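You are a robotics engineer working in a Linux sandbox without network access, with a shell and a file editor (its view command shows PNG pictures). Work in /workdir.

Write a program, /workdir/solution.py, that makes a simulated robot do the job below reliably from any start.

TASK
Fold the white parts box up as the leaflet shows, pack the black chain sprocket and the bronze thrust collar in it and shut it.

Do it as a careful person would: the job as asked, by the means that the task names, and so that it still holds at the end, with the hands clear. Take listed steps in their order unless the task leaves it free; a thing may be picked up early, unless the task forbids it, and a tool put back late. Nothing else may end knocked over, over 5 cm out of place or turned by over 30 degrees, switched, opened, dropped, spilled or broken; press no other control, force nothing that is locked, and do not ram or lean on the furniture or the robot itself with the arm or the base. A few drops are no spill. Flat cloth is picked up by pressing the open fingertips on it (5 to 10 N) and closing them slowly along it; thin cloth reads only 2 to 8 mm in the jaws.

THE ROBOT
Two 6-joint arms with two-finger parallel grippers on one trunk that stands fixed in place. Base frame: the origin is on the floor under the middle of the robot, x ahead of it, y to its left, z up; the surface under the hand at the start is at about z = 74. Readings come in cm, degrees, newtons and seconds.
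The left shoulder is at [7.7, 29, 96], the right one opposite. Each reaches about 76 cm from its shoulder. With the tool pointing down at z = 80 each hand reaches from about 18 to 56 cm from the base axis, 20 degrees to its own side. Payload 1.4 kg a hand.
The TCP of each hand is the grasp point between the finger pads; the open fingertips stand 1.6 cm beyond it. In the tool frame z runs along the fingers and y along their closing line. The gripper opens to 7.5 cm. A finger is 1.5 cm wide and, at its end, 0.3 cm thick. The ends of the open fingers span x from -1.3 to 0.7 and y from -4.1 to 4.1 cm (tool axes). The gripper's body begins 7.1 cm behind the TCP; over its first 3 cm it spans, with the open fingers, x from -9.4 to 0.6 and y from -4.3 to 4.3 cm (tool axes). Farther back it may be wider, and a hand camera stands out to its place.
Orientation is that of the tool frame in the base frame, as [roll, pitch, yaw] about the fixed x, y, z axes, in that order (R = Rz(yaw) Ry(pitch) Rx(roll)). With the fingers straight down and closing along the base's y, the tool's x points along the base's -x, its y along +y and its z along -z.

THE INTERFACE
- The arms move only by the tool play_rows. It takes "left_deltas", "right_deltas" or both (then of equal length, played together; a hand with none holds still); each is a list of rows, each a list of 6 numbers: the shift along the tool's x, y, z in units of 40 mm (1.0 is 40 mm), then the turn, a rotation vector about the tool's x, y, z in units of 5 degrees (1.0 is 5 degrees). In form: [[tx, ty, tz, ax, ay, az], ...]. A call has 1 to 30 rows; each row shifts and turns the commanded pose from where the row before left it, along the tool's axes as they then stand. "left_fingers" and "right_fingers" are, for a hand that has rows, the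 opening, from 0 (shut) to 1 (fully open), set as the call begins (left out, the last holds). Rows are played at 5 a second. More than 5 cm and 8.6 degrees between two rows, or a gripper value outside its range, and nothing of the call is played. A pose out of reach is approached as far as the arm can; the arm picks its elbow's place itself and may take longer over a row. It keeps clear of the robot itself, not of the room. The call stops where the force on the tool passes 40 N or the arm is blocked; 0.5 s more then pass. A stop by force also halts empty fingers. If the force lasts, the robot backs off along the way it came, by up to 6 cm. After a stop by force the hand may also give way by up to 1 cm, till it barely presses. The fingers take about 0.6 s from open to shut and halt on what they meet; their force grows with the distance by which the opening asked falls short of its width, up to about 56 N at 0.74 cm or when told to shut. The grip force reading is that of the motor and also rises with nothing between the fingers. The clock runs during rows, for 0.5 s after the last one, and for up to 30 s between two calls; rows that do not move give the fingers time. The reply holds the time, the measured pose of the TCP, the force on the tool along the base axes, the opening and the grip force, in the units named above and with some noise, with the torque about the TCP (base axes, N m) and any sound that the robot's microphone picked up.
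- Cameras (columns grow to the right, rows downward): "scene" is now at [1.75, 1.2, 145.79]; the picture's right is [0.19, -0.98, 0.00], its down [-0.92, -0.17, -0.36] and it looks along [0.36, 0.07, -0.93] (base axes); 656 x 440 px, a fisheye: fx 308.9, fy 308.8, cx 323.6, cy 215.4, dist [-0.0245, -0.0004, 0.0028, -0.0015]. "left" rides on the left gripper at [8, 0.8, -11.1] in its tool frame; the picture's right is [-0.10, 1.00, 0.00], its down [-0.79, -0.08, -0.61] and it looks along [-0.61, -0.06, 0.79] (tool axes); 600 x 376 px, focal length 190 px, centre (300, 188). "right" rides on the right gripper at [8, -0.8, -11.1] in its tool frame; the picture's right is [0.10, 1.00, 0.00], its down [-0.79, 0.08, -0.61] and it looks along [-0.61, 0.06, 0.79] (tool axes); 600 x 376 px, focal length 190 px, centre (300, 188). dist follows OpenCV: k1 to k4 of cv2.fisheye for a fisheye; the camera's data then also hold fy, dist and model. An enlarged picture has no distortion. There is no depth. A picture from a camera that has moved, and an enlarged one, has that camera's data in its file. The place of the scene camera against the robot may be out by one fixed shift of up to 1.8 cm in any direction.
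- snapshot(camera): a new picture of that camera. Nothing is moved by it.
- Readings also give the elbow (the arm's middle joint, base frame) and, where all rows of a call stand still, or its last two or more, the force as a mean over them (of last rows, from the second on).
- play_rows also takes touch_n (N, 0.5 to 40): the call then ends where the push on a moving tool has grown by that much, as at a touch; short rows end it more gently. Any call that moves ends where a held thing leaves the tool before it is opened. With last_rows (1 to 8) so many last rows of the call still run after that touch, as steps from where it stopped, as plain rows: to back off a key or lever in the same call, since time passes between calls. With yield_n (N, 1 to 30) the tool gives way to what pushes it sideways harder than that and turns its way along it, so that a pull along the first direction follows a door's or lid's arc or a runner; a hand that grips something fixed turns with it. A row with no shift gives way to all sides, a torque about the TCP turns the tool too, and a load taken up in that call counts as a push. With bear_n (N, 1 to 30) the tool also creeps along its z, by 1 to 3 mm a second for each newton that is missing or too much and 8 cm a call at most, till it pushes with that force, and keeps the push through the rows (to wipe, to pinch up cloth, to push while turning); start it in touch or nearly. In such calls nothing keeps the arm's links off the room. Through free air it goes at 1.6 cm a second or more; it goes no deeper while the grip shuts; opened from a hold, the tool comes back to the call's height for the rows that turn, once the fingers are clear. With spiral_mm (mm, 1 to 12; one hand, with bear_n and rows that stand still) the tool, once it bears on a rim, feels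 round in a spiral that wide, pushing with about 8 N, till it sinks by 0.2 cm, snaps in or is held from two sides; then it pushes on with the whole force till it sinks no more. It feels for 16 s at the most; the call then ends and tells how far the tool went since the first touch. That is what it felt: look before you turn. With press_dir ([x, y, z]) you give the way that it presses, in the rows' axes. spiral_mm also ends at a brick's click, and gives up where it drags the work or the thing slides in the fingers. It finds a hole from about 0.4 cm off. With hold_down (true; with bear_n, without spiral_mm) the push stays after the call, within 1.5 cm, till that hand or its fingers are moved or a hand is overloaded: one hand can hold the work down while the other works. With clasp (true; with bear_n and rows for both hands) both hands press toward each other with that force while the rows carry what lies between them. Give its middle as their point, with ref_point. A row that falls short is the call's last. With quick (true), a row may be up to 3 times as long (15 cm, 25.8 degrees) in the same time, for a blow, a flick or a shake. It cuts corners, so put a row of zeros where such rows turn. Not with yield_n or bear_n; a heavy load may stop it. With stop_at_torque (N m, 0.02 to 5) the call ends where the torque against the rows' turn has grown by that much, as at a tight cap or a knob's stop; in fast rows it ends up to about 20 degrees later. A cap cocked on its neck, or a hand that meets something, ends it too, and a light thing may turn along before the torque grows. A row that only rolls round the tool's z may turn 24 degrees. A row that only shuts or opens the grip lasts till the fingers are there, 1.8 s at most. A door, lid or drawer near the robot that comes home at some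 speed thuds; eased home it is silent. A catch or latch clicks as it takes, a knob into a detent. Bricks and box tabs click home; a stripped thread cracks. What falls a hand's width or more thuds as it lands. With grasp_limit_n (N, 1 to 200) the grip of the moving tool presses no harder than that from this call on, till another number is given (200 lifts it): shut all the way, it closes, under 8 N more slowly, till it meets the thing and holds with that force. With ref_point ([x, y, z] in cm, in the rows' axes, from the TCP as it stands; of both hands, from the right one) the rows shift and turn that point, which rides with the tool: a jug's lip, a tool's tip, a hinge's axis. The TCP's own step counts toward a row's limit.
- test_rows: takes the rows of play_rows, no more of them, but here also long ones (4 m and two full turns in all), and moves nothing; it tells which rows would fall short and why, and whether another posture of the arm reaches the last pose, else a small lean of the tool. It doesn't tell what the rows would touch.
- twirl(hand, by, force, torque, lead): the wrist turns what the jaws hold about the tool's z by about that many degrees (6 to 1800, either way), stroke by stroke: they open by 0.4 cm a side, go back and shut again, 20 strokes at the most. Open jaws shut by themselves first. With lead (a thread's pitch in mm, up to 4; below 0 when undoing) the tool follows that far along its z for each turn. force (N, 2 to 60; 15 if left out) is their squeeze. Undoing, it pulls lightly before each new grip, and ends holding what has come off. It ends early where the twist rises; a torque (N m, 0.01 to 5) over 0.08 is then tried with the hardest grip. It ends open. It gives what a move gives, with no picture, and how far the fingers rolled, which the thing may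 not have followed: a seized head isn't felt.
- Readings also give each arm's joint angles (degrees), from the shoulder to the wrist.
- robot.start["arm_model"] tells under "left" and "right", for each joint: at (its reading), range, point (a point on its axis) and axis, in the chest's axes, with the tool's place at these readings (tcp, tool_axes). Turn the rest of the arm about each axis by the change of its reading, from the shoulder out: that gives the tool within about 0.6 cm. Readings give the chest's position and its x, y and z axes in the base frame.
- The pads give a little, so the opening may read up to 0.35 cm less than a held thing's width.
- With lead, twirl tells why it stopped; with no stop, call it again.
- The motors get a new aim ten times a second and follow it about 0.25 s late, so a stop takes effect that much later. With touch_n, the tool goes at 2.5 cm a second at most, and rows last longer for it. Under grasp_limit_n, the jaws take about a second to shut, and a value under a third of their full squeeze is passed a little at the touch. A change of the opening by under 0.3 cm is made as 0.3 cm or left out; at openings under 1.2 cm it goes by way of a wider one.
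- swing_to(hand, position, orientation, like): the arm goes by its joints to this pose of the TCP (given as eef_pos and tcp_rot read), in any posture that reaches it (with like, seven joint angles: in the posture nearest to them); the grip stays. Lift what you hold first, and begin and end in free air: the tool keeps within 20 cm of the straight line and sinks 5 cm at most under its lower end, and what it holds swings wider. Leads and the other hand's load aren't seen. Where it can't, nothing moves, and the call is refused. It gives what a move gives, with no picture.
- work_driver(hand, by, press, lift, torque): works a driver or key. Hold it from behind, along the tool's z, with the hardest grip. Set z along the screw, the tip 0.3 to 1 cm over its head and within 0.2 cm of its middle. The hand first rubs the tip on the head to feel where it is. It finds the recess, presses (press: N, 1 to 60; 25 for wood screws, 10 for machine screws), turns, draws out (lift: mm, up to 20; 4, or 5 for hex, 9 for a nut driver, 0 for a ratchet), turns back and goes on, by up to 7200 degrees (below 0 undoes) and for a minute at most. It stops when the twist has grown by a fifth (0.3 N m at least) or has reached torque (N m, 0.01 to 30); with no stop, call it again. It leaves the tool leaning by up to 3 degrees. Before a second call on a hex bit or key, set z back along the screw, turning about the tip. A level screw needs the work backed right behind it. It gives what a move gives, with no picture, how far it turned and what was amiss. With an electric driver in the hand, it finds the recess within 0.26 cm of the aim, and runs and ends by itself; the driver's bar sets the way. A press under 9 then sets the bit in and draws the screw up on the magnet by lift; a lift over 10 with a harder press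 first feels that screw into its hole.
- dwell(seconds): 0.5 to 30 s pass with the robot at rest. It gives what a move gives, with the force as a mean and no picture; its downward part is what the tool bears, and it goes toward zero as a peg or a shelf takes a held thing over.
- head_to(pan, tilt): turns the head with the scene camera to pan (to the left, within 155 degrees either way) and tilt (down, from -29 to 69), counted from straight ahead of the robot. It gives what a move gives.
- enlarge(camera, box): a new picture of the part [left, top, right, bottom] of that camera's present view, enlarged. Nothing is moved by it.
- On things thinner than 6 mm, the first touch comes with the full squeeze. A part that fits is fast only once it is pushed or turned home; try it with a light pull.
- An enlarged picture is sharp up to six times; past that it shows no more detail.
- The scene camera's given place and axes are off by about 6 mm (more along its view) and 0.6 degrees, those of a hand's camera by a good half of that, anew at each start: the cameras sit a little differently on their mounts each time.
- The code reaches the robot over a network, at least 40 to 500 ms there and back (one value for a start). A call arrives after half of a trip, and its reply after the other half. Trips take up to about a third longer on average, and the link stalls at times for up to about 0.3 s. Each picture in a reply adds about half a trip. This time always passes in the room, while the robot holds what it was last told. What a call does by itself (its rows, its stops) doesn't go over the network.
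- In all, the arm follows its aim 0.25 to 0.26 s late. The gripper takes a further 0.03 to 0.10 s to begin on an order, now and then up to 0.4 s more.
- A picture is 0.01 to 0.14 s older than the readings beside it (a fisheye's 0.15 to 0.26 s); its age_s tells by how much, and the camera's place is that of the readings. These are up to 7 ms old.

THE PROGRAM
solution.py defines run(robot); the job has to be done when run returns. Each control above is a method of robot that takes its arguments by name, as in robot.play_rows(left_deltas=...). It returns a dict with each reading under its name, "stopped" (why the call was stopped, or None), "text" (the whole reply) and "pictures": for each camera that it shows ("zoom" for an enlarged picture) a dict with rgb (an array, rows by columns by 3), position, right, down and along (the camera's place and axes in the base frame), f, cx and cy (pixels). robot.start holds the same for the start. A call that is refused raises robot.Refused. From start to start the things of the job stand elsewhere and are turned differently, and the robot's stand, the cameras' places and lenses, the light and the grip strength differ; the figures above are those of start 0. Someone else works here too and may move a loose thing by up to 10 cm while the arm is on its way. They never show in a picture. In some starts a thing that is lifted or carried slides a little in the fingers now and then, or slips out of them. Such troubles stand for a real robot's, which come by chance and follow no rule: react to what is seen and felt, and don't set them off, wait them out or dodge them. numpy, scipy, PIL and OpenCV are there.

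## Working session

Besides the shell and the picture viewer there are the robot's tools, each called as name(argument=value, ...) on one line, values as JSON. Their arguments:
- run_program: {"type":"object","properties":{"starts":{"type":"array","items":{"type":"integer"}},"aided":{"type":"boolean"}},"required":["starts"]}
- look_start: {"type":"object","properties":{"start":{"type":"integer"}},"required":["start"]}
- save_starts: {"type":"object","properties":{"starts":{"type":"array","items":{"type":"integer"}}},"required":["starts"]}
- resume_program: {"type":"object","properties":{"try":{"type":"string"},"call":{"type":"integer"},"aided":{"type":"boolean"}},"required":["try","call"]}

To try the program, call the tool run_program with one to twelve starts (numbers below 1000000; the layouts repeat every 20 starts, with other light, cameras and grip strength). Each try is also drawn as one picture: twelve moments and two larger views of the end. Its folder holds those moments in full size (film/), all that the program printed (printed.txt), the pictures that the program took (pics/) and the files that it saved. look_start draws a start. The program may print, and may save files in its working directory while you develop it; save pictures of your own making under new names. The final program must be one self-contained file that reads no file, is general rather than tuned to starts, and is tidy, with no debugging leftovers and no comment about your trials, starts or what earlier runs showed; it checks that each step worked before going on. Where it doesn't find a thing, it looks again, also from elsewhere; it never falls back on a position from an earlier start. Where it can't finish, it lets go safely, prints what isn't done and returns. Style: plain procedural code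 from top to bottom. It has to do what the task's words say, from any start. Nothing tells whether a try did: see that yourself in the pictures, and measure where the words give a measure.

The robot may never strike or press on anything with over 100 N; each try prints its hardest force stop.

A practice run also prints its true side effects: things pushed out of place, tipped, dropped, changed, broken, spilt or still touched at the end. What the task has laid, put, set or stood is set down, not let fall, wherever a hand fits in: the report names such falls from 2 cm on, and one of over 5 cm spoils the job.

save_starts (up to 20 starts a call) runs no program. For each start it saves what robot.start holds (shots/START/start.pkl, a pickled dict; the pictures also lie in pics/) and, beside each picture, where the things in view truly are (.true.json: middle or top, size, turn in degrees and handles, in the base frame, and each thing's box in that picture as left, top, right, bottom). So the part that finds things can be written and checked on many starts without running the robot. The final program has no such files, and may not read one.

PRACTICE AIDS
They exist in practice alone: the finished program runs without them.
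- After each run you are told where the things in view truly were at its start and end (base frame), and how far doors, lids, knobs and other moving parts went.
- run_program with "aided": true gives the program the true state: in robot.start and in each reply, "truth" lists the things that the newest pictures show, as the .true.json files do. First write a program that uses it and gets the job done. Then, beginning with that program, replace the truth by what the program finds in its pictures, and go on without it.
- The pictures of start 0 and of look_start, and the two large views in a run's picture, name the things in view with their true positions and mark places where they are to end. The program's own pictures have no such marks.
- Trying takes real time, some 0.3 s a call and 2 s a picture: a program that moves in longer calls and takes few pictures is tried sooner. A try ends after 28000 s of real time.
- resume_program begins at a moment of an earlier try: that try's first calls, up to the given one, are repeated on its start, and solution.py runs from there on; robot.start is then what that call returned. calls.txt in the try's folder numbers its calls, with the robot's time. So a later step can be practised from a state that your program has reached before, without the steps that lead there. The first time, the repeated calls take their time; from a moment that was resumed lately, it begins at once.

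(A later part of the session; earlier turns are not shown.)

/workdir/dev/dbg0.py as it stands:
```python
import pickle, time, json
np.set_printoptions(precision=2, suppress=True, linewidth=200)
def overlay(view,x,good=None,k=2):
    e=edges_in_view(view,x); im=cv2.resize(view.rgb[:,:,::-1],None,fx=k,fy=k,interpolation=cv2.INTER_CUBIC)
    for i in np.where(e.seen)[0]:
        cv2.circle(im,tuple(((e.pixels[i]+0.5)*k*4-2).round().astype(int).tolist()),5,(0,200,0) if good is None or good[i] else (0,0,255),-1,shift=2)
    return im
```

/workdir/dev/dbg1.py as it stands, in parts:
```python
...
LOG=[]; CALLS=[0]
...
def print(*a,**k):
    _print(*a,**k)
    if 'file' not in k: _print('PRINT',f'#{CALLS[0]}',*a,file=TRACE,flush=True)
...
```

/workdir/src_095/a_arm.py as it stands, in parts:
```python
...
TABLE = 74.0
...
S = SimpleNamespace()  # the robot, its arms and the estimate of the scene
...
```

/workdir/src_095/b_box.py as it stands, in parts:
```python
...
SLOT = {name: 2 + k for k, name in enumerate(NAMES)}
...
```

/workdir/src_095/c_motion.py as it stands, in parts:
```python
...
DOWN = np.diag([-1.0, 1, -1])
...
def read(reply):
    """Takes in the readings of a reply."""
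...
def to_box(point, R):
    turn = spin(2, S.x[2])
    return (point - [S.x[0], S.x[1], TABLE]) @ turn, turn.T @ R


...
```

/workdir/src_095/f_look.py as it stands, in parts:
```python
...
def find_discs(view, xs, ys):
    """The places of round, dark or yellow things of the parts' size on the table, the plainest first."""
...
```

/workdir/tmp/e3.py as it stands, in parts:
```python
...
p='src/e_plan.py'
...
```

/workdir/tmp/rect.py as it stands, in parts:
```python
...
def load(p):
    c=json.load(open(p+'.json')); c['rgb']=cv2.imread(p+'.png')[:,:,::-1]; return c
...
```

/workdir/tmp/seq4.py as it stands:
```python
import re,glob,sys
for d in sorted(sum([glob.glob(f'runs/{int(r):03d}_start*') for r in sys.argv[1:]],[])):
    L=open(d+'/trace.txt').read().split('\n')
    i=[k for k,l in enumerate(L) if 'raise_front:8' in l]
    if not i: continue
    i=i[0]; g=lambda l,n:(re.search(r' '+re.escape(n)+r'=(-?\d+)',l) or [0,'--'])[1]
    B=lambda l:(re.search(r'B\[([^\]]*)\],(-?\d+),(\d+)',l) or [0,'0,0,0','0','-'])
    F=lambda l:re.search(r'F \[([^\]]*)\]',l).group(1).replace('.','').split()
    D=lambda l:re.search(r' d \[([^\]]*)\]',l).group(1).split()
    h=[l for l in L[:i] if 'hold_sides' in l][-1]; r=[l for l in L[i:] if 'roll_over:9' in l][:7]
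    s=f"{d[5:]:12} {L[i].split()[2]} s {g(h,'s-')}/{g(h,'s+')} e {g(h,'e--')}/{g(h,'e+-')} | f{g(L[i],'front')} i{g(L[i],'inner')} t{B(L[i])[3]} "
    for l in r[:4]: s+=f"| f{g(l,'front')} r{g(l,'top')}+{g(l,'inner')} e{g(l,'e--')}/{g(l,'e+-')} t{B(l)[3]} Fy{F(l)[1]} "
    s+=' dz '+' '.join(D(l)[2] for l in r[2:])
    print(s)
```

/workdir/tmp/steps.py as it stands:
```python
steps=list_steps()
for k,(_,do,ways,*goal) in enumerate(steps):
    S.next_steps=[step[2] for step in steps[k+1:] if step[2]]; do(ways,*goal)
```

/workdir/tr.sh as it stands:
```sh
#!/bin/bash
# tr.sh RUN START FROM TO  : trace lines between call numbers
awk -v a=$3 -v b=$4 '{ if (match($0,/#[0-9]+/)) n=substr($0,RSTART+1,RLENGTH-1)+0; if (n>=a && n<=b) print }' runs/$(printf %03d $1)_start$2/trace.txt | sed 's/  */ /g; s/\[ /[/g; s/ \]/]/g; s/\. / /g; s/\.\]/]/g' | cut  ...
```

```bash
cd /workdir && for s in 71 51 52 55; do f=$(find runs/095_start$s -name trace.txt); echo == $s; grep -B2 -A1 "STOP" $f | cut -c1-200; done; python3 tmp/seq4.py 095 | cut -c1-220
```

```text
== 71
#163 pin:5 l [-9.9  0.   0. ] d [-0.5  0.1  0.5] F [ 2.  1. 13.] op 7.47 g 0  inner=22 s+=79 B[38.6, 15.3, 74.2],3,0
  >> stopped in row 2 (left hand): the force on the tool passed its limit at 40 N (the readings are from after the stop); the commanded pose is now the measured one
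#164 pick_up:6 l [-10.7   0.3   0.5] d [0. 0. 0.] F [-0.  0.  3.] op 4.96 g 5 STOP inner=21 s+=79 B[38.5, 15.3, 74.1],3,0
#165 unpin:1 l [-10.6   0.    0.2] d [-0.1  0.2  0.3] F [-5.  3.  9.] op 7.45 g 0  inner=21 s+=79 B[38.7, 15.3, 74.1],3,0
== 51
#137 prise:12 l [9.2 0.  0.5] d [-0.2 -0.2 -0.3] F [ 7. -1. 20.] op 6.33 g 8  inner=21 s+=27 B[37.5, 18.6, 74.1],-16,0
  >> stopped in row 4 (left hand): the force on the tool passed its limit at 40 N (the readings are from after the stop); the commanded pose is now the measured one
#138 prise:12 l [ 9.  -0.4  1.3] d [0. 0. 0.] F [-0.  1.  4.] op 5.20 g 3 STOP inner=21 s+=40 B[36.7, 18.9, 74.1],-16,0
#139 unpin:1 l [9.5 0.  1. ] d [ 0.4 -0.4  0.1] F [-4.  2.  6.] op 7.47 g 0  inner=21 s+=22 B[36.5, 18.9, 74.1],-17,0
--
#390 prise:13 l [ 6.6 22.   1.4] d [ 0.2 -0.1  0.2] F [-2. -1. 19.] op 3.89 g 11  inner=90 s-=90 e-+=87 s+=90 w+=71 e+-=90 e++=88 B[34.9, 2.2, 74.2],0,0
  >> stopped in row 2 (left hand): the force on the tool passed its limit at 40 N (the readings are from after the stop); the commanded pose is now the measured one
#391 unpin:1 l [ 8.3 22.   3.3] d [0. 0. 0.] F [-2.  1.  6.] op 7.47 g 0 STOP inner=90 s-=90 e-+=87 s+=90 w+=39 e+-=90 e++=88 B[34.9, 2.2, 74.2],1,0
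PRINT #391 the left hand stopped short: stopped in row 2 (left hand): the force on the tool passed its limit at 40 N (the readings are from after the stop); the commanded pose is now the measured one;
== 52
#144 pin:5 l [-9.9 -0.   0. ] d [-0.6 -0.1  0.4] F [ 2. -2. 12.] op 7.48 g 0  inner=21 s+=77 B[37.7, 18.4, 74.2],-33,0
  >> stopped in row 2 (left hand): the force on the tool passed its limit at 40 N (the readings are from after the stop); the commanded pose is now the measured one
#145 pick_up:6 l [-10.7  -0.1   0.4] d [0. 0. 0.] F [-1. -0.  3.] op 4.96 g 5 STOP inner=21 s+=77 B[37.5, 18.4, 74.1],-34,0
#146 unpin:1 l [-10.6  -0.    0.2] d [-0.1 -0.1  0.2] F [-5. -1. 10.] op 7.44 g 0  inner=21 s+=77 B[37.7, 18.3, 74.1],-33,0
--
  >> stopped in row 2 (left hand): the force on the tool passed its limit at 40 N (the readings are from after the stop); the commanded pose is now the measured one
SHORT ROW
#403 pick_up:6 l [-9.2 22.6  0.4] d [0. 0. 0.] F [-2.  3.  8.] op 5.40 g 0 STOP top=86 inner=93 s-=91 e--=90 e-+=88 s+=89 w+=97 e++=88 B[35.8, -3.7, 74.2],-2,0
#404 unpin:1 l [-10.2  22.    0.2] d [0.7 0.  0.1] F [2. 2. 6.] op 7.48 g 0  top=86 inner=93 s-=91 e--=90 e-+=88 s+=89 w+=97 e++=88 B[35.9, -4.1, 74.2],-2,0
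== 55
#102 pin:5 l [10.2  0.   0.1] d [-0.1  0.1  0.1] F [-1. -1. 18.] op 7.44 g 0  inner=22 B[36.1, 18.0, 74.2],29,0
  >> stopped in row 3 (left hand): the force on the tool passed its limit at 40 N (the readings are from after the stop); the commanded pose is now the measured one
#103 pick_up:6 l [10.2 -0.1  0.3] d [0. 0. 0.] F [-1. -0.  2.] op 6.34 g 0 STOP inner=22 B[35.4, 17.5, 74.1],29,0
#104 unpin:1 l [10.6  0.   0.2] d [-0.4 -0.1  0.2] F [-4.  3.  5.] op 7.48 g 0  inner=22 B[35.1, 17.4, 74.2],29,0
095_start51  r s 90/90 e 86/85 | f54 i39 t0 | f86 r7+33 e89/89 t0 Fy-3 | f90 r13+45 e90/90 t0 Fy-2 | f88 r14+82 e90/90 t0 Fy-1 | f86 r13+99 e89/89 t0 Fy-2  dz 0.3 0.8 1.5 2. 0.
095_start52  r s 92/88 e 86/86 | f63 i36 t3 | f90 r9+35 e90/90 t2 Fy-5 | f90 r18+52 e90/90 t0 Fy-3 | f90 r21+75 e90/90 t0 Fy-1 | f90 r20+100 e90/90 t0 Fy-1  dz 0.3 -0.1 -0.4 -0. -0.
095_start53  r s 92/87 e 85/86 | f61 i35 t4 | f90 r9+34 e90/90 t3 Fy-6 | f90 r21+46 e90/90 t0 Fy-5 | f90 r41+52 e90/90 t0 Fy-4 | f90 r52+59 e90/91 t0 Fy-1  dz 0.4 0.5 0.3 0. -0.1
095_start54  r s 90/89 e 85/86 | f62 i38 t2 | f90 r8+35 e90/90 t1 Fy-5 | f90 r18+53 e90/90 t0 Fy-5 | f90 r19+79 e90/90 t0 Fy-3 | f89 r18+104 e90/90 t0 Fy-2  dz 0. -0.3 -0.6 -0.2 -0.3
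095_start55  r s 90/86 e 86/86 | f64 i36 t2 | f90 r9+36 e90/90 t0 Fy-6 | f90 r20+53 e90/90 t0 Fy-3 | f90 r22+72 e90/90 t0 Fy-2 | f88 r22+100 e90/89 t0 Fy-3  dz 0.4 -0.2 -0.5 -0.2 -0.1
095_start56  r s 91/87 e 86/86 | f63 i34 t2 | f90 r9+33 e90/90 t1 Fy-5 | f90 r23+48 e90/90 t0 Fy-3 | f90 r41+53 e90/90 t0 Fy-3 | f90 r58+55 e90/90 t0 Fy-1  dz 0.2 0.2 -0.1 -0.4 -0.4
095_start65  r s 90/88 e 85/85 | f63 i38 t2 | f90 r8+35 e90/90 t0 Fy-5 | f90 r15+56 e90/90 t0 Fy-4 | f90 r16+83 e90/90 t0 Fy-2 | f89 r15+108 e90/90 t0 Fy-2  dz 0.2 -0.1 -0.5 -0. -0.
095_start71  r s 88/88 e 86/86 | f52 i40 t1 | f85 r7+33 e89/89 t0 Fy-4 | f90 r13+46 e90/90 t0 Fy-2 | f89 r14+78 e90/90 t0 Fy0 | f89 r13+113 e90/90 t0 Fy-0  dz 0.5 -0. -0.2 -0.3 -0.1
```

```bash
cd /workdir && f=runs/095_start65/trace.txt; grep -n "e++=" $f | sed -E 's/^([0-9]+):(.{0,60}).*(e\+\+=[0-9]+).*/\1 \2 \3/' | awk '{v=$NF; if (v!=p) print; p=v}' | head -40; for s in 71 51 52 53 54 55 56; do echo $s $(grep -E "^== .*(CHECKPOINT 7|CHECKPOINT 8|CHECKPOINT 11)" runs/095_start$s/trace.txt | sed -E 's/.*CHECKPOINT ([0-9]+).*(e-\+=[0-9]+).*(e\+\+=[0-9]+).*/\1:\2,\3/' | tr '\n' ' '); done
```

```text
309 #294 fold_ear:16 l [ 6.3 10.5  4. ] d [ 0.7 -0.6 -0.2] F [-5 e++=31
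310 #296 fold_ear:17 l [6.4 4.  4. ] d [ 0.   1.1 -0.3] F [ 4.   e++=140
311 #297 fold_ear:18 l [4.5 7.4 4.3] d [0.7 0.2 0.1] F [-7.  3.  e++=89
312 #298 fold_ear:19 l [4.5 7.4 4.3] d [0.5 0.2 0.1] F [-4.  2.  e++=82
329 #313 hold_sides:7 l [0.1 5.6 6. ] d [ 0.  -0.3 -0.2] F [-3.  e++=84
331 #315 hold_sides:7 l [0.1 5.6 5.4] d [ 0.  -0.4 -0.2] F [-2.  e++=85
333 #317 raise_front:6 r [  0.  -18.2   0.5] d [-0.   0.1 -0.1]  e++=86
334 #318 raise_front:8 r [-5.6 -8.7  9.7] d [ 0.1 -0.3 -0.4] F [ e++=88
337 #321 roll_over:9 r [-5.6 -6.8  7.5] d [ 0.  -0.4 -0.2] F [-4 e++=89
355 #338 roll_over:14 l [0.1 5.6 5.6] d [-0.5 -0.5 -0.5] F [ 1.  e++=82
396 #375 prise:12 l [ 6.7 22.   0.7] d [-0.1 -0.5  0.2] F [-0.   e++=81
606 #575 swing_lid:8 l [-1.2 12.3  9.6] d [ 0.3 -0.3  0.4] F [ 1 e++=82
71 7:e-+=87,e++=86 8:e-+=88,e++=86 11:e-+=87,e++=86
51 7:e-+=87,e++=88 8:e-+=87,e++=88 11:e-+=87,e++=88
52 7:e-+=88,e++=88 8:e-+=88,e++=88 11:e-+=87,e++=87
53 7:e-+=88,e++=88 8:e-+=88,e++=88 11:e-+=88,e++=87
54 7:e-+=88,e++=88 8:e-+=88,e++=88 11:e-+=88,e++=88
55 7:e-+=88,e++=88 8:e-+=88,e++=88 11:e-+=87,e++=87
56 7:e-+=88,e++=89 8:e-+=88,e++=89 11:e-+=88,e++=88
```

```bash
cd /workdir && sed -n 76,294p src/d_vision.py
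```

```text
            along = np.clip(rays @ (centres - eye).T, 0, norm(points - eye)[..., None])
            free &= np.all(norm(centres - eye) ** 2 - along ** 2 > (radii + 0.8) ** 2, -1)
    return free


def behind_fingers(view, pixels):
    """Which pixels of a hand's camera its own gripper may fill."""
    rows, across = pixels[..., 1], abs(pixels[..., 0] - 300)
    if view.name == "scene":
        return np.zeros(rows.shape, bool)
    half_width = np.interp(rows, [150, 200, 240, 275, 376], [12, 38, 70, 125, 135])
    opening = view.arms[view.name][2]
    between = (rows < 238) & (across < 6.3 * opening - 8)
    return (rows > 150) & (across < half_width + 9 * opening) & ~between


def panels_on_rays(frames, eye, points, margin):
    """Whether another panel lies before, or behind, each rim point as seen from the eye."""
    before, behind = np.zeros((2, len(points)), bool)
    for k, (R, t) in enumerate(zip(*frames[:2])):
        start, rays = (eye - t) @ R, (points - eye) @ R
        reach = -start[2] / np.where(abs(rays[:, 2]) < 1e-6, 1e-6, rays[:, 2])
        outline = np.array(PANELS[NAMES[k]][3])
        sides = np.roll(outline, -1, axis=0) - outline
        outward = sides[:, ::-1] * [1, -1] / norm(sides)[:, None]
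        beyond = (start + rays * reach[:, None])[:, :2] @ outward.T - (outline * outward).sum(1)
        hit = (beyond.max(1) < margin) & (EDGE_PANEL != k) & (reach > 0)
        before |= hit & (reach < 1)
        behind |= hit & (reach >= 1)
    return before, behind


def edges_in_view(view, x, doubtful=()):
    """The rims that should show as steps from white to dark, but for those that doubtful creases move."""
    frames, (eye, axes, twists) = panel_frames(x), camera_pose(view, x)
    R = frames[0][EDGE_PANEL]
    points = np.einsum("nij,nj->ni", R, EDGE) + frames[1][EDGE_PANEL]
    outward, to_eye = np.einsum("nij,nj->ni", R, EDGE_OUT), (eye - points) / norm(eye - points)[:, None]
    face = R[:, :, 2] * np.sign(np.where(EDGE_FOLDED, (to_eye * R[:, :, 2]).sum(1), EDGE[:, 2]))[:, None]
    face_on, cut_on = (to_eye * face).sum(1), (to_eye * outward).sum(1)
    darkward = outward * face_on[:, None] - face * cut_on[:, None]
    rounded = points + 1.1 * HALF_CARD * darkward * (EDGE_FOLDED / norm(darkward))[:, None]
    pixels = project(view, eye, axes, points)
    slopes = np.stack([project(view, eye, axes, points + 0.01 * e) - pixels for e in np.eye(3)], -1) * 100
    along = np.einsum("nij,nj->ni", slopes, np.cross(face, outward))
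    across = along[:, ::-1] * [1, -1] / (norm(along)[:, None] + 1e-9)
    across *= np.sign(np.einsum("ni,nij,nj->n", across, slopes, darkward))[:, None]
    gradient = np.einsum("ni,nij->nj", across, slopes)
    cut_width = -2 * HALF_CARD * (gradient * face).sum(1)
    beside = 2.5 * gradient / (norm(gradient)[:, None] ** 2 + 1e-9)
    hidden = panels_on_rays(frames, eye, rounded, 0.15)[0]
    covered, backed = panels_on_rays(frames, eye, rounded + beside, 0.15)
    white = (face_on > 0.15) | panels_on_rays(frames, eye, points - beside, -0.15)[1]
    on_table = eye[0] + to_eye[:, 0] * (eye[2] - TABLE) / -np.maximum(to_eye[:, 2], 0.01) > S.table_edge + 2
    clear = ~hidden & ~covered & ~MOVES[:, [NAMES.index(name) for name in doubtful]].any(1)[EDGE_PANEL]
    lit = ~EDGE_FOLDED | (face[:, 2] > 0.5) | (points[:, 2] > TABLE + 5.4)
    outline = clear & (face_on > 0.15) & ~backed & on_table & lit
    seen = (outline | clear & white & (cut_width > 1.5) & ~EDGE_FOLDED) & ((points - eye) @ axes[:, 2] > 2)
    seen &= in_plain_view(view, x, eye, points, pixels)
    box = np.zeros_like(twists)
    box[:2], box[2:17] = shifting(np.eye(3)[:2]), turning(*frames[2:])
    wrench = np.c_[np.cross(points, gradient), gradient]
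    jacobian = wrench @ (box - twists).T
    jacobian[:, CREASES] *= MOVES[EDGE_PANEL, 1:]
    glare = to_eye[:, 2] < 0.55  # the table behind these may shine as brightly as the card
    return SimpleNamespace(seen=seen, glare=glare, outline=outline, points=points, outward=outward,
                           pixels=pixels, across=across, jacobian=jacobian)


def find_steps(view, pixels, across, reach):
    """The offset and height of the best step from white to dark within reach of each pixel."""
    half = max(2, int(reach / 2))
    offsets = np.arange(-2 * reach - half, 2 * reach + half + 1) * 0.5
    line, along = pixels[:, None] + across[:, None] * offsets[:, None], across[:, None, ::-1] * [1, -1]
    profiles = np.mean([sample(view.white, line + k * along) for k in (-2, 0, 2)], 0)
    kernel = np.r_[np.ones(half), 0, -np.ones(half)] / half
    steps = np.lib.stride_tricks.sliding_window_view(profiles, len(kernel), axis=1) @ kernel
    offsets = offsets[half:-half]
    best = np.clip((steps * (1 - 0.3 * (offsets / reach) ** 2)).argmax(1), 1, len(offsets) - 2)
    low, peak, high = (steps[np.arange(len(best)), best + k] for k in (-1, 0, 1))
    return offsets[best] + np.clip(0.25 * (low - high) / np.minimum(low - 2 * peak + high, -1e-6), -0.5, 0.5), peak


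def fit(view, x, prior, covariance, reaches, doubtful=()):
    """Moves the estimate x until the edges lie on the picture's. Also tells which of them do."""
    trust = np.linalg.inv(covariance)
    for reach in reaches:
        edges = edges_in_view(view, x, doubtful)
        offset, height = find_steps(view, edges.pixels, edges.across, reach)
        found = edges.seen & (height > max(8, 0.3 * np.percentile(np.r_[0, height[edges.seen]], 80)))
        J, change = edges.jacobian, np.zeros(len(x))
        for scale in np.maximum(0.5, reach * 0.5 * 0.7 ** np.arange(5)):
            weight = 0.15 * found / (1 + ((offset - J @ change) / scale) ** 2) ** 2 / scale ** 2
            information = (J.T * weight) @ J + trust
            change = np.linalg.solve(information, (J.T * weight) @ offset + trust @ (prior - x))
        x = x + change
    return x, np.linalg.inv(information), found | edges.seen & ~edges.glare, found & (abs(offset - J @ change) < 1)


def start_estimate(x, y, yaw):
    hand = np.r_[np.radians([2, 2, 2, 2.5, 2.5, 2.5]), 0.35, 0.3, 0.4, np.radians([0.4] * 3)]
    S.x = np.r_[x, y, yaw, np.zeros(50)]
    S.cov = np.diag(np.r_[2, 2, 0.05, [0.002] * 14, hand, hand, [1.2] * 3, [0.012] * 3, [1] * 6] ** 2)


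def loosen(slots, spread):
    """Makes the estimate that much less sure of these entries."""
    S.cov[slots, slots] += np.diag(np.broadcast_to(np.square(spread), np.shape(S.x[slots])))


def fingertip_pixel(view, expected):
    """The apex of the dark finger that points up the picture near this pixel, or None."""
    corner = np.round(expected).astype(int) - 16
    patch = view.rgb[corner[1]:corner[1] + 36, corner[0]:corner[0] + 33, 0].astype(np.float32)
    patch = cv2.GaussianBlur(cv2.resize(patch, None, fx=4, fy=4, interpolation=cv2.INTER_CUBIC), (0, 0), 2)
    finger, ground = np.percentile(patch[-8:], 10), np.median(patch)
    labels = cv2.connectedComponents((patch < (finger + ground) / 2).astype(np.uint8))[1]
    rows, columns = np.nonzero(labels == labels[-1, patch[-1].argmin()])
    widths = np.bincount(rows - rows.min(), minlength=13)
    if ground < 1.6 * finger or rows.min() < 4 or widths[6] < 14 or not 18 <= widths[12] <= 28:
        return None
    return corner + (np.array([columns[rows < rows.min() + 5].mean(), rows.min() - 0.5]) - 1.5) / 4


def fit_fingertips(view):
    """Places a hand's camera against its own fingertips."""
    arm, slots = S.arms[view.name], np.r_[MOUNT[view.name]][6:]
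    _, _, p, R = forward(arm, link_angles(arm, *view.arms[arm.hand][:2], S.x) + S.x[PLAY])
    for side in (-1, 1):
        tip = p + R @ (APEX * [1, side, 1] + [0, side * arm.opening / 2, 0])
        expected, *moved = [project(view, *camera_pose(view, x)[:2], tip)
                            for x in [S.x, *(S.x + 1e-4 * np.eye(len(S.x))[slots])]]
        found = fingertip_pixel(view, expected)
        if found is not None:
            J = np.zeros((2, len(S.x)))
            J[:, slots] = (moved - expected).T / 1e-4
            gain = S.cov @ J.T @ np.linalg.inv(J @ S.cov @ J.T + 0.7 ** 2 * np.eye(2))
            S.x, S.cov = S.x + gain @ (found - expected), S.cov - gain @ J @ S.cov


def search_pose(view, x, shift, turn, step, doubtful=()):
    """Tries the box in all places this near to x; gives the one where its outline shows best."""
    edges, (eye, axes, _) = edges_in_view(view, x, doubtful), camera_pose(view, x)
    chosen = np.nonzero(edges.outline & ((EDGE_PANEL > 0) | (step < 0.6)))[0][::2]
    rim = edges.points[chosen] - [*x[:2], 0]
    outward = edges.outward[chosen] * np.where(EDGE_PANEL[chosen] > 0, 0.8 * step, 0.24)[:, None]
    rows, columns = np.indices(view.white.shape)
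    light = np.pad(np.log(view.white + 5), 1, constant_values=np.nan)
    light[1:-1, 1:-1][behind_fingers(view, np.stack([columns, rows], -1))] = np.nan
    steps = np.arange(-(shift // step), shift // step + 1) * step
    places = np.stack(np.meshgrid(steps, steps, [0]), -1).reshape(-1, 1, 3)
    best, pose = -np.inf, x[POSE]
    for yaw in np.arange(-(turn // (3 * step)), turn // (3 * step) + 1) * 3 * step:
        sides = []
        for side in (-1.3, 1):
            points = (rim + side * outward) @ spin(2, np.radians(yaw)).T + places + [*x[:2], 0]
            pixels = np.clip(project(view, eye, axes, points) + 1.5, 0, np.array(light.shape[::-1]) - 1).astype(int)
            sides.append(light[pixels[..., 1], pixels[..., 0]])
        score = np.nansum(np.clip(sides[0] - sides[1], -0.2, 0.4) - 0.1, 1) - 0.05 * norm(places[:, 0])
        if score.max() - 0.01 * abs(yaw) > best:
            best, pose = score.max() - 0.01 * abs(yaw), x[POSE] + places[score.argmax(), 0] + [0, 0, np.radians(yaw)]
    return np.r_[pose, x[3:]]


def search_angles(view, x, ranges):
    """Tries these creases at all angles in their ranges; gives the estimate where the edges show best."""
    grid = list(product(*[np.linspace(low, high, int((high - low) / 3) + 1) for low, high in ranges.values()]))
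    trials, heights = np.tile(x, (len(grid), 1)), []
    trials[:, [SLOT[name] for name in ranges]] = np.radians(grid)
    for trial in trials:
        edges = edges_in_view(view, trial)
        offset, height = find_steps(view, edges.pixels[edges.seen], edges.across[edges.seen], 3)
        heights.append(height * np.exp(-(offset / 2.5) ** 2))
    full = 0.7 * np.percentile(np.concatenate(heights + [[15]]), 90)
    scores = [np.sum(np.clip(height / full, 0, 1) - 0.4) for height in heights]
    return trials[np.argmax(scores - 1.5 * abs(trials - x).sum(1))]


def forget(slots, spread):
    S.cov[slots] = S.cov[:, slots] = 0
    loosen(slots, spread)


def match(view, creases, cov, roughly):
    """A new estimate that suits the picture, with the share of the edges that it finds."""
    x, prior, cov = S.x.copy(), S.x.copy(), cov.copy()
    if roughly:
        x = fit(view, search_pose(view, x, 6, 9, 0.75), prior, cov, (16, 12))[0]
    elif cov[0, 0] > 0.5:
        x = search_pose(view, x, min(5, 2 * cov[0, 0] ** 0.5), 100 * cov[2, 2] ** 0.5, 0.5, creases)
    x = fit(view, x, prior, cov, (9, 5, 3), creases)[0]
    for wall in dict.fromkeys(lineage(name)[-2] for name in creases):
        x = search_angles(view, x, {name: creases[name] for name in creases if wall in lineage(name)})
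    for slot in map(SLOT.get, creases):
        prior[slot] = x[slot]
        cov[slot] = cov[:, slot] = 0
        cov[slot, slot] = 0.01
    x, cov, seen, good = fit(view, x, prior, cov, (4, 3, 2))
    return SimpleNamespace(x=x, cov=cov, good=good, share=good.sum() / max(seen.sum(), 50))


def see(view, creases, roughly=False):
    """Updates the estimate from a picture; creases gives ranges for those whose angles are in doubt."""
    S.x[PLAY] = 0
    forget(PLAY, SLOP)
    loosen(CREASES, 0.02 * (S.x[CREASES] > 0.1))
    best = match(view, creases, S.cov, roughly)
    if best.share < 0.8:
        loosen(PLAY, 5 * SLOP)
        unmoved = S.cov.copy()
        loosen(POSE, [1.5, 1.5, 0.07])
        for cov, enough in ((S.cov, 0.8), (unmoved, 0.6)):
            if best.share < enough:
                best = max(best, match(view, creases, cov, roughly), key=lambda found: found.share)
    lid = np.degrees(best.x[SLOT["back"]] + best.x[SLOT["lid"]])
    if best.share < (np.interp(lid, [120, 175], [0.55, 0.3]) if angle("front") > 45 else 0.68):  # folded, it shows less
        return False
    S.x, S.cov, S.good, S.share = best.x, best.cov, best.good, best.share
    return True
```

```bash
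cd /workdir && ./tr.sh 95 65 272 304 200; echo; ./tr.sh 95 56 270 330 200 | grep -E "fold_ear:1[5-9]"
```

```text
#272 travel:6 r [-6.5 -40 23.7] d [-0.4 -0.1 0.2] F [2 -0 1] op 7.45 g 0 s-=77 e--=85 s+=79 e+-=85 B[33.8, 5.1, 74.2],0,0
#273 travel:9 r [-2 -14.9 8] d [-0.5 0.3 -0.2] F [-1 -2 1] op 0.00 g 45 inner=23 s-=77 e--=85 s+=79 e+-=85 B[33.8, 5.1, 74.2],0,0
#274 touch_down:2 r [-2 -10.5 1.3] d [0 0.3 -0.1] F [-4 -2 2] op 0.00 g 45 inner=23 s-=77 e--=85 s+=79 e+-=85 B[33.8, 5.1, 74.2],0,0
#275 touch_down:3 r [-2 -10.5 0.3] d [0 -0.1 0.2] F [1 -3 19] op 0.00 g 46 inner=23 s-=77 e--=85 s+=79 e+-=85 B[33.8, 5.1, 74.2],0,0
#276 fold_ear:15 l [-6.1 10.5 4] d [0 0.1 -0.2] F [0 1 2] op 7.48 g 0 inner=23 s-=77 e--=85 s+=79 e+-=85 B[33.8, 5.1, 74.2],0,0
#277 fold_ear:16 l [-6.1 10.5 4] d [0.2 0.1 -0.4] F [1 1 1] op 0.24 g 26 inner=23 s-=82 e--=85 e-+=32 s+=79 e+-=85 B[33.7, 5.2, 74.2],1,0
#279 fold_ear:17 l [-6.3 4 4] d [0.3 -0.4 -0.3] F [1 -3 -2] op 0.24 g 26 inner=23 s-=81 e--=85 e-+=150 s+=79 e+-=85 B[33.8, 5.2, 74.2],0,1
#280 fold_ear:18 l [-4.4 7.4 4.3] d [0.4 -0.1 -0.3] F [4 -3 -2] op 0.24 g 26 inner=23 s-=82 e--=85 e-+=89 s+=79 e+-=85 B[33.8, 5.2, 74.3],0,1
#281 fold_ear:19 l [-4.4 7.4 4.3] d [0.4 -0.3 -0.1] F [3 -3 -2] op 3.54 g 0 inner=23 s-=78 e--=85 e-+=88 s+=79 e+-=85 B[33.8, 5.2, 74.2],0,0
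#282 fold_ear:20 l [-4.2 7.4 9.9] d [0 -0.2 -0.1] F [-1 -1 -2] op 3.54 g 0 inner=23 s-=78 e--=85 e-+=88 s+=79 e+-=85 B[33.8, 5.2, 74.2],0,0
#283 release_blank:1 r [-2 -10.5 0.8] d [-0.1 -0.1 -0.2] F [1 0 -3] op 0.00 g 45 inner=23 s-=78 e--=85 e-+=88 s+=79 e+-=85 B[33.7, 5.2, 74.2],0,0
#284 release_blank:2 r [-2 -14.9 8] d [-0 0.1 -0] F [-0 0 -3] op 0.00 g 46 inner=23 s-=78 e--=85 e-+=88 s+=79 e+-=85 B[33.7, 5.2, 74.2],0,0
#285 park:3 r [-6.5 -40 23.7] d [-0 0.2 -0.2] F [-3 1 -3] op 0.00 g 46 s-=78 e--=85 e-+=88 s+=79 e+-=85 B[33.7, 5.2, 74.2],0,0
#286 travel:9 l [-5.9 10.5 9.9] d [0.1 -0.2 0.1] F [4 -1 -0] op 7.51 g 0 s-=78 e--=85 e-+=88 s+=79 e+-=85 B[33.7, 5.2, 74.2],0,0
 look 32 #287 l ok=True 155/0.97 dpose [2.3 -2.1] -2.2 {} 0.4s s-=78 e--=85 e-+=88 s+=79 e+-=85 B[33.7, 5.2, 74.2],0,0
== 558 #287 fold_ear s-=78 e--=85 e-+=88 s+=79 e+-=85 B[33.7, 5.2, 74.2],0,0
== 558 #287 CHECKPOINT 6 s-=78 e--=85 e-+=88 s+=79 e+-=85 B[33.7, 5.2, 74.2],0,0
#288 travel:9 l [6.1 10.5 9.8] d [0.1 -0.3 0.1] F [-6 3 -0] op 7.51 g 0 s-=78 e--=85 e-+=88 s+=79 e+-=85 B[33.7, 5.2, 74.2],0,0
 look 33 #289 l ok=True 145/0.87 dpose [2.2 -2.1] -2.3 {} 0.1s s-=78 e--=85 e-+=88 s+=79 e+-=85 B[33.7, 5.2, 74.2],0,0
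#290 travel:9 r [-2 -14.9 8] d [-0.3 0.4 -0.3] F [-2 -2 0] op 0.00 g 46 inner=23 s-=78 e--=85 e-+=88 s+=79 e+-=85 B[33.7, 5.2, 74.2],0,0
#291 touch_down:2 r [-2 -10.5 1.3] d [0.2 0.1 0] F [-3 -2 3] op 0.00 g 46 inner=23 s-=78 e--=85 e-+=88 s+=79 e+-=85 B[33.7, 5.2, 74.2],0,0
#292 touch_down:3 r [-2 -10.5 0.3] d [0.1 -0.3 0.2] F [2 -4 22] op 0.00 g 45 inner=23 s-=78 e--=85 e-+=88 s+=79 e+-=85 B[33.7, 5.2, 74.2],0,0
#293 fold_ear:15 l [6.3 10.5 4] d [0.2 -0.4 -0.1] F [-5 2 1] op 7.51 g 0 inner=23 s-=78 e--=85 e-+=88 s+=79 e+-=85 B[33.7, 5.2, 74.2],0,0
#294 fold_ear:16 l [6.3 10.5 4] d [0.7 -0.6 -0.2] F [-5 1 0] op 0.27 g 19 inner=23 s-=78 e--=85 e-+=88 s+=81 e+-=85 e++=31 B[33.7, 5.2, 74.2],0,0
#296 fold_ear:17 l [6.4 4 4] d [0 1.1 -0.3] F [4 1 -0] op 0.48 g 23 inner=23 s-=78 e--=85 e-+=88 s+=79 e+-=85 e++=140 B[33.6, 5.2, 74.1],1,0
#297 fold_ear:18 l [4.5 7.4 4.3] d [0.7 0.2 0.1] F [-7 3 2] op 0.27 g 17 inner=23 s-=78 e--=85 e-+=88 s+=80 e+-=85 e++=89 B[33.6, 5.3, 74.3],1,1
#298 fold_ear:19 l [4.5 7.4 4.3] d [0.5 0.2 0.1] F [-4 2 1] op 3.47 g 0 inner=23 s-=78 e--=85 e-+=88 s+=80 e+-=85 e++=82 B[33.6, 5.3, 74.2],1,0
#299 fold_ear:20 l [4.3 7.4 9.9] d [0.1 -0.1 -0.5] F [6 -1 -2] op 3.47 g 0 inner=23 s-=78 e--=85 e-+=88 s+=80 e+-=85 e++=82 B[33.6, 5.3, 74.2],1,0
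#300 release_blank:1 r [-2 -10.5 0.8] d [-0.2 -0 -0.2] F [1 -0 -2] op 0.00 g 45 inner=23 s-=78 e--=85 e-+=88 s+=80 e+-=85 e++=82 B[33.6, 5.3, 74.2],1,0
#301 release_blank:2 r [-2 -14.9 8] d [0.1 -0.1 -0.1] F [-1 0 -2] op 0.00 g 45 inner=23 s-=78 e--=85 e-+=88 s+=80 e+-=85 e++=82 B[33.6, 5.3, 74.2],1,0
#302 park:3 r [-6.8 -39.9 23.7] d [-0 0 -0.2] F [-3 1 -2] op 0.00 g 46 s-=78 e--=85 e-+=88 s+=80 e+-=85 e++=82 B[33.6, 5.3, 74.2],1,0
#303 travel:9 l [6.1 10.5 9.8] d [-0.2 0.2 -0.6] F [5 -2 -1] op 7.45 g 0 s-=78 e--=85 e-+=88 s+=80 e+-=85 e++=82 B[33.6, 5.3, 74.2],1,0
 look 34 #304 l ok=True 152/0.87 dpose [2.1 -1.9] -2.4 {} 0.4s s-=78 e--=85 e-+=88 s+=80 e+-=85 e++=82 B[33.6, 5.3, 74.2],1,0
== 602 #304 fold_ear s-=78 e--=85 e-+=88 s+=80 e+-=85 e++=82 B[33.6, 5.3, 74.2],1,0
== 602 #304 CHECKPOINT 7 s-=78 e--=85 e-+=88 s+=80 e+-=85 e++=82 B[33.6, 5.3, 74.2],1,0

#270 fold_ear:17 l [-6.4 4.1 4] d [0 -0.4 -0] F [1 0 3] op 0.26 g 20 front=2 inner=20 s-=82 e--=86 e-+=151 s+=78 e+-=86 B[40.2, -0.4, 74.4],4,2
#271 fold_ear:18 l [-4.5 7.4 4.3] d [0.3 -0.1 -0.5] F [3 -2 -1] op 0.26 g 20 inner=20 s-=83 e--=86 e-+=89 s+=78 e+-=86 B[40.2, -0.4, 74.2],4,0
#272 fold_ear:19 l [-4.5 7.4 4.3] d [0 -0.2 -0.6] F [3 -2 -3] op 3.55 g 0 inner=20 s-=78 e--=86 e-+=88 s+=78 e+-=86 B[40.2, -0.4, 74.2],4,0
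#284 fold_ear:15 l [6.2 10.5 4] d [-0.2 -0.3 0.1] F [-4 3 1] op 7.49 g 0 inner=20 s-=78 e--=86 e-+=88 s+=78 e+-=86 B[40.2, -0.4, 74.2],4,0
#285 fold_ear:16 l [6.2 10.5 4] d [0.1 -0.1 0.3] F [-2 1 2] op 0.22 g 20 inner=20 s-=78 e--=86 e-+=88 s+=82 e+-=86 e++=32 B[40.2, -0.3, 74.2],4,0
#287 fold_ear:17 l [6.3 4.1 4] d [0.2 0.2 0.2] F [7 -4 1] op 0.26 g 20 inner=20 s-=78 e--=86 e-+=88 s+=83 e+-=86 e++=151 B[40.2, -0.3, 74.1],4,0
#288 fold_ear:18 l [4.4 7.4 4.3] d [0.1 -0 0.2] F [-6 4 0] op 0.26 g 19 inner=20 s-=78 e--=86 e-+=88 s+=83 e+-=86 e++=90 B[40.2, -0.3, 74.2],4,0
#289 fold_ear:19 l [4.4 7.4 4.3] d [0.2 0.1 0.3] F [3 -1 1] op 3.55 g 0 inner=20 s-=78 e--=86 e-+=88 s+=79 e+-=86 e++=89 B[40.2, -0.3, 74.2],4,0
```

```bash
cd /workdir && for d in runs/087_start* runs/095_start*; do grep -E "fold_ear:1[67] l|fold_ear:1[67] r" $d/trace.txt | grep -E "e\+\+=1[0-9][0-9]" | sed -E "s/ +/ /g; s/^#[0-9]+ fold_ear:[0-9]+/${d:5}/; s/ g .*(s\+=[0-9]+).*(e\+\+=[0-9]+)/ \1 \2/" | cut -c1-150; done; python3 dry.py 5 "
for nm,a in ((('side',1),80),(('side',-1),80),('inner',18),(('ear',1,-1),85),(('ear',-1,-1),85)): S.x[SLOT[nm]]=np.radians(a)
w=ways_to_turn(('ear',1,1),on_blank(-10.5,-30))
why(w,(33.6,5.2,1)); why(w,(40.2,-.3,4))
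"
```

```text
087_start40 l [6.2 4.2 4. ] d [0.4 0.5 0.2] F [ 5. -2. -1.] op 0.26 s+=81 e++=147 B[34.9, 6.2, 74.1],-7,0
087_start41 l [6.1 4.2 4. ] d [0.4 1.4 0.2] F [6. 2. 2.] op 0.49 s+=80 e++=133 B[34.2, 5.2, 74.1],-6,0
087_start41 l [6.1 4.2 4. ] d [0.5 0.5 0.1] F [ 5. -2. -1.] op 0.25 s+=80 e++=147 B[34.2, 5.2, 74.1],-6,0
087_start42 l [6.1 4.2 4. ] d [ 0. -0.1 0.1] F [ 4. -5. -0.] op 0.27 s+=81 e++=147 B[34.6, 3.0, 74.1],2,0
087_start43 l [6.1 4.2 4. ] d [ 0.1 -0.2 0.3] F [ 5. -4. 0.] op 0.25 s+=81 e++=147 B[36.1, -0.5, 74.1],-11,0
087_start44 l [6.1 4.2 4. ] d [ 0.3 0.6 -0. ] F [ 5. -3. 0.] op 0.28 s+=80 e++=143 B[34.0, 9.1, 74.1],-1,0
087_start45 l [6.2 4.2 4. ] d [0.5 0.4 0. ] F [ 4. -3. -1.] op 0.26 s+=81 e++=147 B[33.9, 5.1, 74.1],0,0
087_start46 l [6.1 4.2 4. ] d [ 0.5 0.9 -0. ] F [ 5. -2. 0.] op 0.29 s+=80 e++=142 B[33.2, 6.1, 74.1],-2,0
087_start47 l [6.1 4.2 4. ] d [ 0.2 0.5 -0.1] F [ 6. -2. 1.] op 0.26 s+=81 e++=144 B[34.9, 5.6, 74.1],-11,0
087_start48 l [6.1 4.2 4. ] d [0.3 0. 0.3] F [ 6. -4. 1.] op 0.23 s+=82 e++=147 B[36.6, -3.9, 74.1],-9,0
087_start49 l [6.1 4.2 4.1] d [0.2 0.2 0.8] F [7. 2. 1.] op 0.25 s+=82 e++=146 B[42.0, 32.7, 74.1],-27,0
087_start50 l [6.1 4.2 4. ] d [ 0.3 0.3 -0. ] F [ 5. -3. 1.] op 0.29 s+=80 e++=144 B[33.7, -6.3, 74.1],4,0
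087_start58 r [6.1 4.2 4. ] d [0.1 0.1 0. ] F [2. 5. 0.] op 0.24 s+=82 e++=146 B[34.5, 8.0, 74.4],176,2
095_start51 l [6.3 4.1 4. ] d [0.4 0.2 0.2] F [ 3. -3. -1.] op 0.23 s+=81 e++=151 B[35.5, 2.6, 74.2],-1,0
095_start52 l [6.3 4.1 4. ] d [ 0. -0.2 0.2] F [ 7. -6. 0.] op 0.24 s+=82 e++=151 B[37.0, -3.1, 74.1],-2,0
095_start53 l [6.3 4.1 4. ] d [ 0.2 -0.2 0.5] F [ 4. -4. 1.] op 0.23 s+=82 e++=151 B[37.6, 3.4, 74.1],-3,0
095_start54 l [6.4 4.1 4. ] d [0.1 0. 0.2] F [ 7. -4. 2.] op 0.23 s+=82 e++=151 B[36.8, 0.4, 74.1],-9,0
095_start55 l [6.4 4.1 4. ] d [0.1 0. 0. ] F [ 5. -4. 0.] op 0.26 s+=81 e++=150 B[35.7, 6.4, 74.1],-4,0
095_start56 l [6.3 4.1 4. ] d [0.2 0.2 0.2] F [ 7. -4. 1.] op 0.26 s+=83 e++=151 B[40.2, -0.3, 74.1],4,0
095_start65 l [6.4 4. 4. ] d [ 0. 1.1 -0.3] F [ 4. 1. -0.] op 0.48 s+=79 e++=140 B[33.6, 5.2, 74.1],1,0
095_start71 l [6.3 4.1 4. ] d [0.3 0.4 0. ] F [ 4. -2. 0.] op 0.25 s+=80 e++=147 B[35.1, 2.9, 74.2],-4,0
parts [[41.0, 2.0], [31.0, -0.0]] [[50.0, -22.0], [29.0, -28.0]] 97
    l slack 29@4 J4 room 11.6 r slack 53@0 J3 room 3.8 gap [11.9 13.8  8.4 15.9 18.1]
    r slack -14@0 Jstr room 7.2 l slack -23@3 J4 room 1.9 gap [-2.9 -3.  -3.  -4.4 -4.5]
    r slack -14@0 Jstr room 7.2 l slack -25@3 J4 room 6.3 gap [-3.5 -3.6 -3.7 -4.6 -4.7]
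    l slack -31@1 J6 room 11.8 r slack 53@0 J3 room 3.8 gap [14.7 13.9  5.1 18.1 18.1]
    l slack 13@0 J4 room 6.6 r slack 45@3 J4 room 3.8 gap [11.9 13.9  8.6 15.9 18.1]
    r slack -14@0 Jstr room 7.2 l slack -22@3 J4 room 3.9 gap [-3.3 -3.4 -3.5 -4.1 -4.3]
    r slack -14@0 Jstr room 7.2 l slack -23@3 J4 room 6.3 gap [-3.6 -3.7 -3.8 -5.1 -5.2]
    l slack -31@3 J6 room 7.3 r slack 45@3 J4 room 3.8 gap [14.8 13.9  5.2 18.1 18.1]
```

```bash
cd /workdir && python3 - <<'E'
import cv2,numpy as np
d='runs/094_start65/pics/'
L=['381_right','384_left','455_right','458_left','489_right','564_right','597_right','665_right']
ims=[]
for n in L:
    im=cv2.imread(d+n+'.png')[0:300,80:520]; cv2.putText(im,n,(5,20),0,.7,(0,255,255),2); ims.append(im)
d='runs/094_start71/pics/'
import glob
print(sorted(p.split('/')[-1] for p in glob.glob(d+'[23]*.png')))
im=cv2.imread(d+'379_right.png')[0:300,80:520]; ims.append(im)
cv2.imwrite('tmp/v.png',np.vstack([np.hstack(ims[i:i+3]) for i in (0,3,6)]))
E
sed -n '380,492p' runs/094_start65/calls.txt | awk '{printf "%s:%s:%s ", $1,$2,substr($4,1,2)}'
```

```text
['210_left.png', '224_left.png', '236_left.png', '248_left.png', '251_left.png', '257_left.png', '260_right.png', '278_right.png', '280_right.png', '297_right.png', '300_left.png', '317_left.png', '320_left.png', '336_left.png', '339_right.png', '342_left.png', '375_scene.png', '377_scene.png', '379_right.png', '382_left.png']
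380:729.2:pl 381:731.0:pl 382:732.8:pl 383:734.6:pl 384:736.7:pl 385:738.5:pl 386:739.8:pl 387:741.8:pl 388:743.0:pl 389:744.0:pl 390:745.6:pl 391:746.9:pl 392:748.1:pl 393:750.5:pl 394:751.5:pl 395:752.9:pl 396:755.1:pl 397:756.4:sw 398:759.6:pl 399:760.7:sw 400:761.8:he 401:761.9:sn 402:773.3:he 403:773.4:sn 404:776.4:pl 405:776.5:sn 406:781.9:pl 407:784.1:pl 408:784.2:sn 409:785.6:pl 410:787.4:pl 411:788.8:pl 412:790.2:pl 413:791.6:pl 414:793.7:pl 415:795.9:pl 416:797.7:pl 417:799.1:pl 418:800.3:pl 419:801.5:pl 420:803.2:pl 421:804.2:pl 422:805.4:pl 423:806.6:pl 424:807.8:pl 425:809.0:pl 426:811.4:pl 427:812.4:pl 428:813.9:pl 429:816.3:pl 430:817.6:sw 431:820.8:pl 432:821.9:sw 433:823.0:he 434:823.1:sn 435:834.6:he 436:834.7:sn 437:837.7:pl 438:837.8:sn 439:843.3:pl 440:845.5:pl 441:845.6:sn 442:847.0:pl 443:848.9:pl 444:850.3:pl 445:851.7:pl 446:853.1:pl 447:854.9:pl 448:857.1:pl 449:858.9:pl 450:860.7:pl 451:861.9:pl 452:863.4:pl 453:864.6:pl 454:865.7:pl 455:867.2:pl 456:868.9:pl 457:869.9:pl 458:872.2:pl 459:873.4:pl 460:874.4:pl 461:876.6:pl 462:878.2:pl 463:879.8:pl 464:881.4:pl 465:883.2:pl 466:885.3:pl 467:887.1:pl 468:888.7:pl 469:890.5:pl 470:892.3:pl 471:894.1:pl 472:895.7:pl 473:897.3:pl 474:899.1:pl 475:900.9:pl 476:902.8:pl 477:904.5:pl 478:906.5:pl 479:908.4:pl 480:910.2:pl 481:912.0:pl 482:913.9:pl 483:915.7:pl 484:917.5:pl 485:919.3:pl 486:921.2:pl 487:923.0:pl 488:925.1:pl 489:926.7:pl 490:928.8:pl 491:930.6:pl 492:932.0:pl 
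```

View /workdir/tmp/v.png

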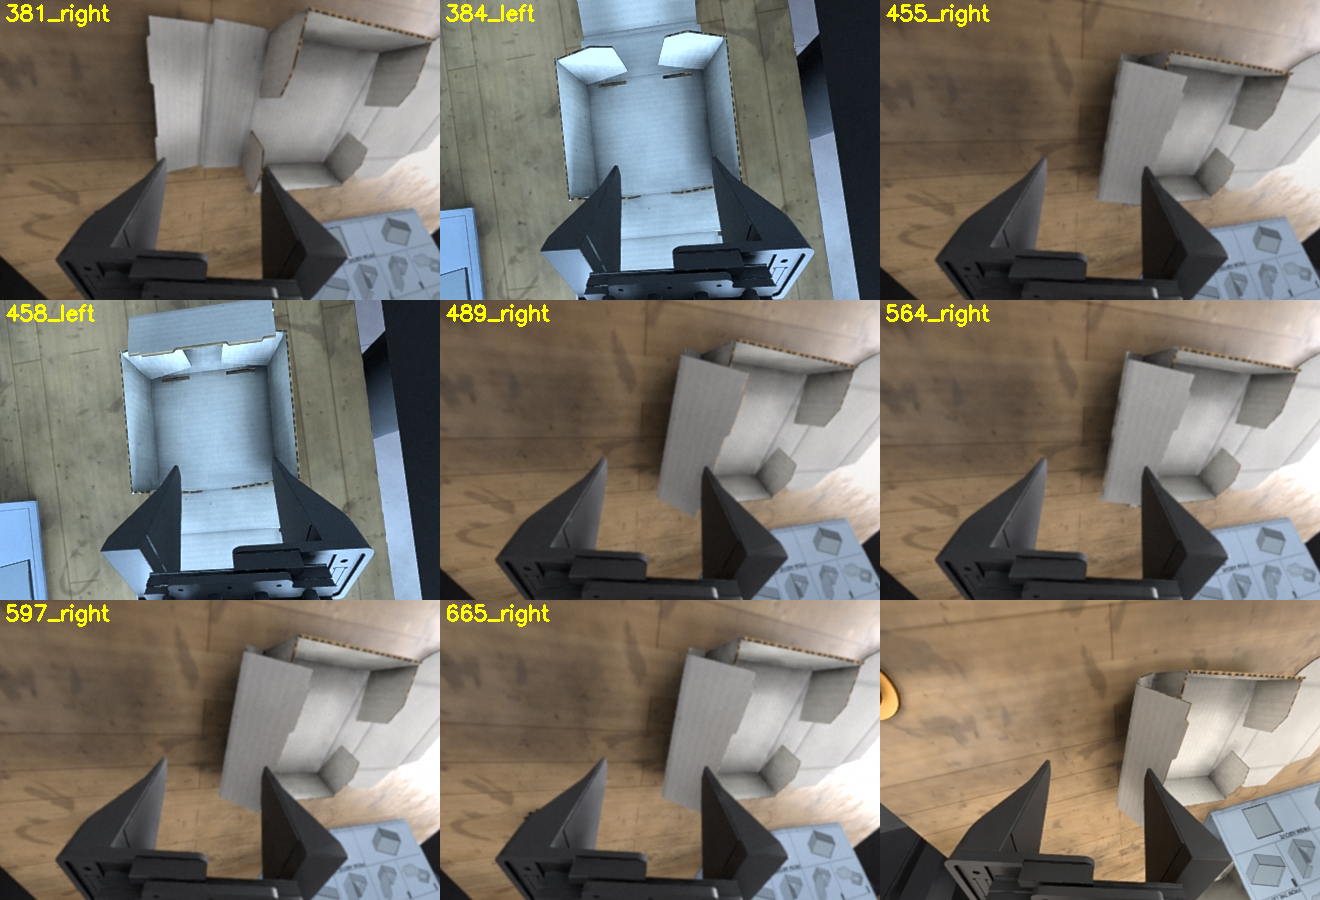

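```bash
cd /workdir && export OMP_NUM_THREADS=1 && cat tmp/ov.py | head -30; cat > tmp/lidchk.py <<'E'
import sys,glob,pickle,re
src=''.join(open(f).read() for f in sorted(glob.glob('src/[a-y]_*.py'))); exec(compile(src,'SRC','exec'))
np.set_printoptions(precision=1,suppress=True,linewidth=200)
for d in sorted(glob.glob('runs/087_start*')+glob.glob('runs/095_start*')):
    S.arms,LOG,S.table_edge=pickle.load(open(d+'/log.pkl','rb')); out=[]
    for k,(view,x0,c0,cr,xt,ro) in enumerate(LOG):
        if 'lid' in cr and 'back' not in cr:
            S.x=x0.copy(); S.x[:2]=LOG[min(k+1,len(LOG)-1)][1][:2]
            pl=find_discs(view,*(S.x[:2,None]+np.arange(-10,10,.2))); pl=[to_box(np.r_[p,TABLE],DOWN)[0] for p in pl]
            out.append(f"{np.degrees(xt[SLOT['back']]+xt[SLOT['lid']]):.0f}:{sum(abs(p).max()<6 for p in pl)}")
    print(d[5:],*out)
E
python3 tmp/lidchk.py
```

```text
# ov.py RUN START:LOOK ... : replays looks, montage of overlays (fit with the true creases if it fails)
import sys,json,pickle,glob,time
src=''.join(open(f).read() for f in sorted(glob.glob('src/[a-y]_*.py')))
exec(compile(src,'SRC','exec')); exec(open('dev/dbg0.py').read())
ims=[]; cache={}
for a in sys.argv[2:]:
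    s,k=map(int,a.split(':'))
    if s not in cache: cache[s]=pickle.load(open(f'runs/{int(sys.argv[1]):03d}_start{s}/log.pkl','rb'))
    S.arms,LOG,S.table_edge=cache[s]; v,x0,c0,cr,xt,ro=LOG[k]
    S.x,S.cov=x0.copy(),c0.copy(); S.x[PLAY]=0; forget(PLAY,np.radians([0.1,0.1,0.1,0.25,0.25,0.25])); loosen(CREASES,0.02*(S.x[CREASES]>0.1))
    b=match(v,cr,S.cov,ro); print(a,v.name,f'{b.good.sum()}/{b.share:.2f}',cr,np.degrees(b.x[3:17]).round(),'\n   true',np.degrees(xt[3:17]).round(),(b.x-xt)[:3])
    im=overlay(v,b.x,b.good,2); ims.append(cv2.resize(im,(900,564),interpolation=cv2.INTER_AREA))
if len(ims)%2: ims.append(ims[0]*0)
cv2.imwrite('tmp/a.png',np.vstack([np.hstack(ims[i:i+2]) for i in range(0,len(ims),2)]))
087_start40 150:0 168:0 183:0 183:0
087_start41 150:0 171:0 182:0 182:0
087_start42 150:0 174:0 182:0 182:0
087_start43
087_start44 151:0 171:0 182:0 182:0
087_start45 149:0 174:0 182:0 182:0
087_start46 150:0 175:0 180:0 180:0
087_start47 151:0 170:0 180:0 180:0
087_start48 142:0 148:0 181:0 183:0 183:0
087_start49
087_start50 149:0 175:0 181:0 181:0
087_start58 151:0 175:0 180:0 180:0
095_start51 144:0 150:0 181:0 183:0 183:0
095_start52 153:0 149:0 175:0 181:0 181:0
095_start53 151:0 150:0 167:0 179:0 179:0
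095_start54 150:0 169:0 182:0 182:0
095_start55 144:0 148:0 178:0 183:0 183:0
095_start56 148:0 151:0 176:0 183:0 183:0
095_start65 16:2 16:2 16:2 16:2
095_start71 140:1 149:0 179:0 183:0 183:0
```

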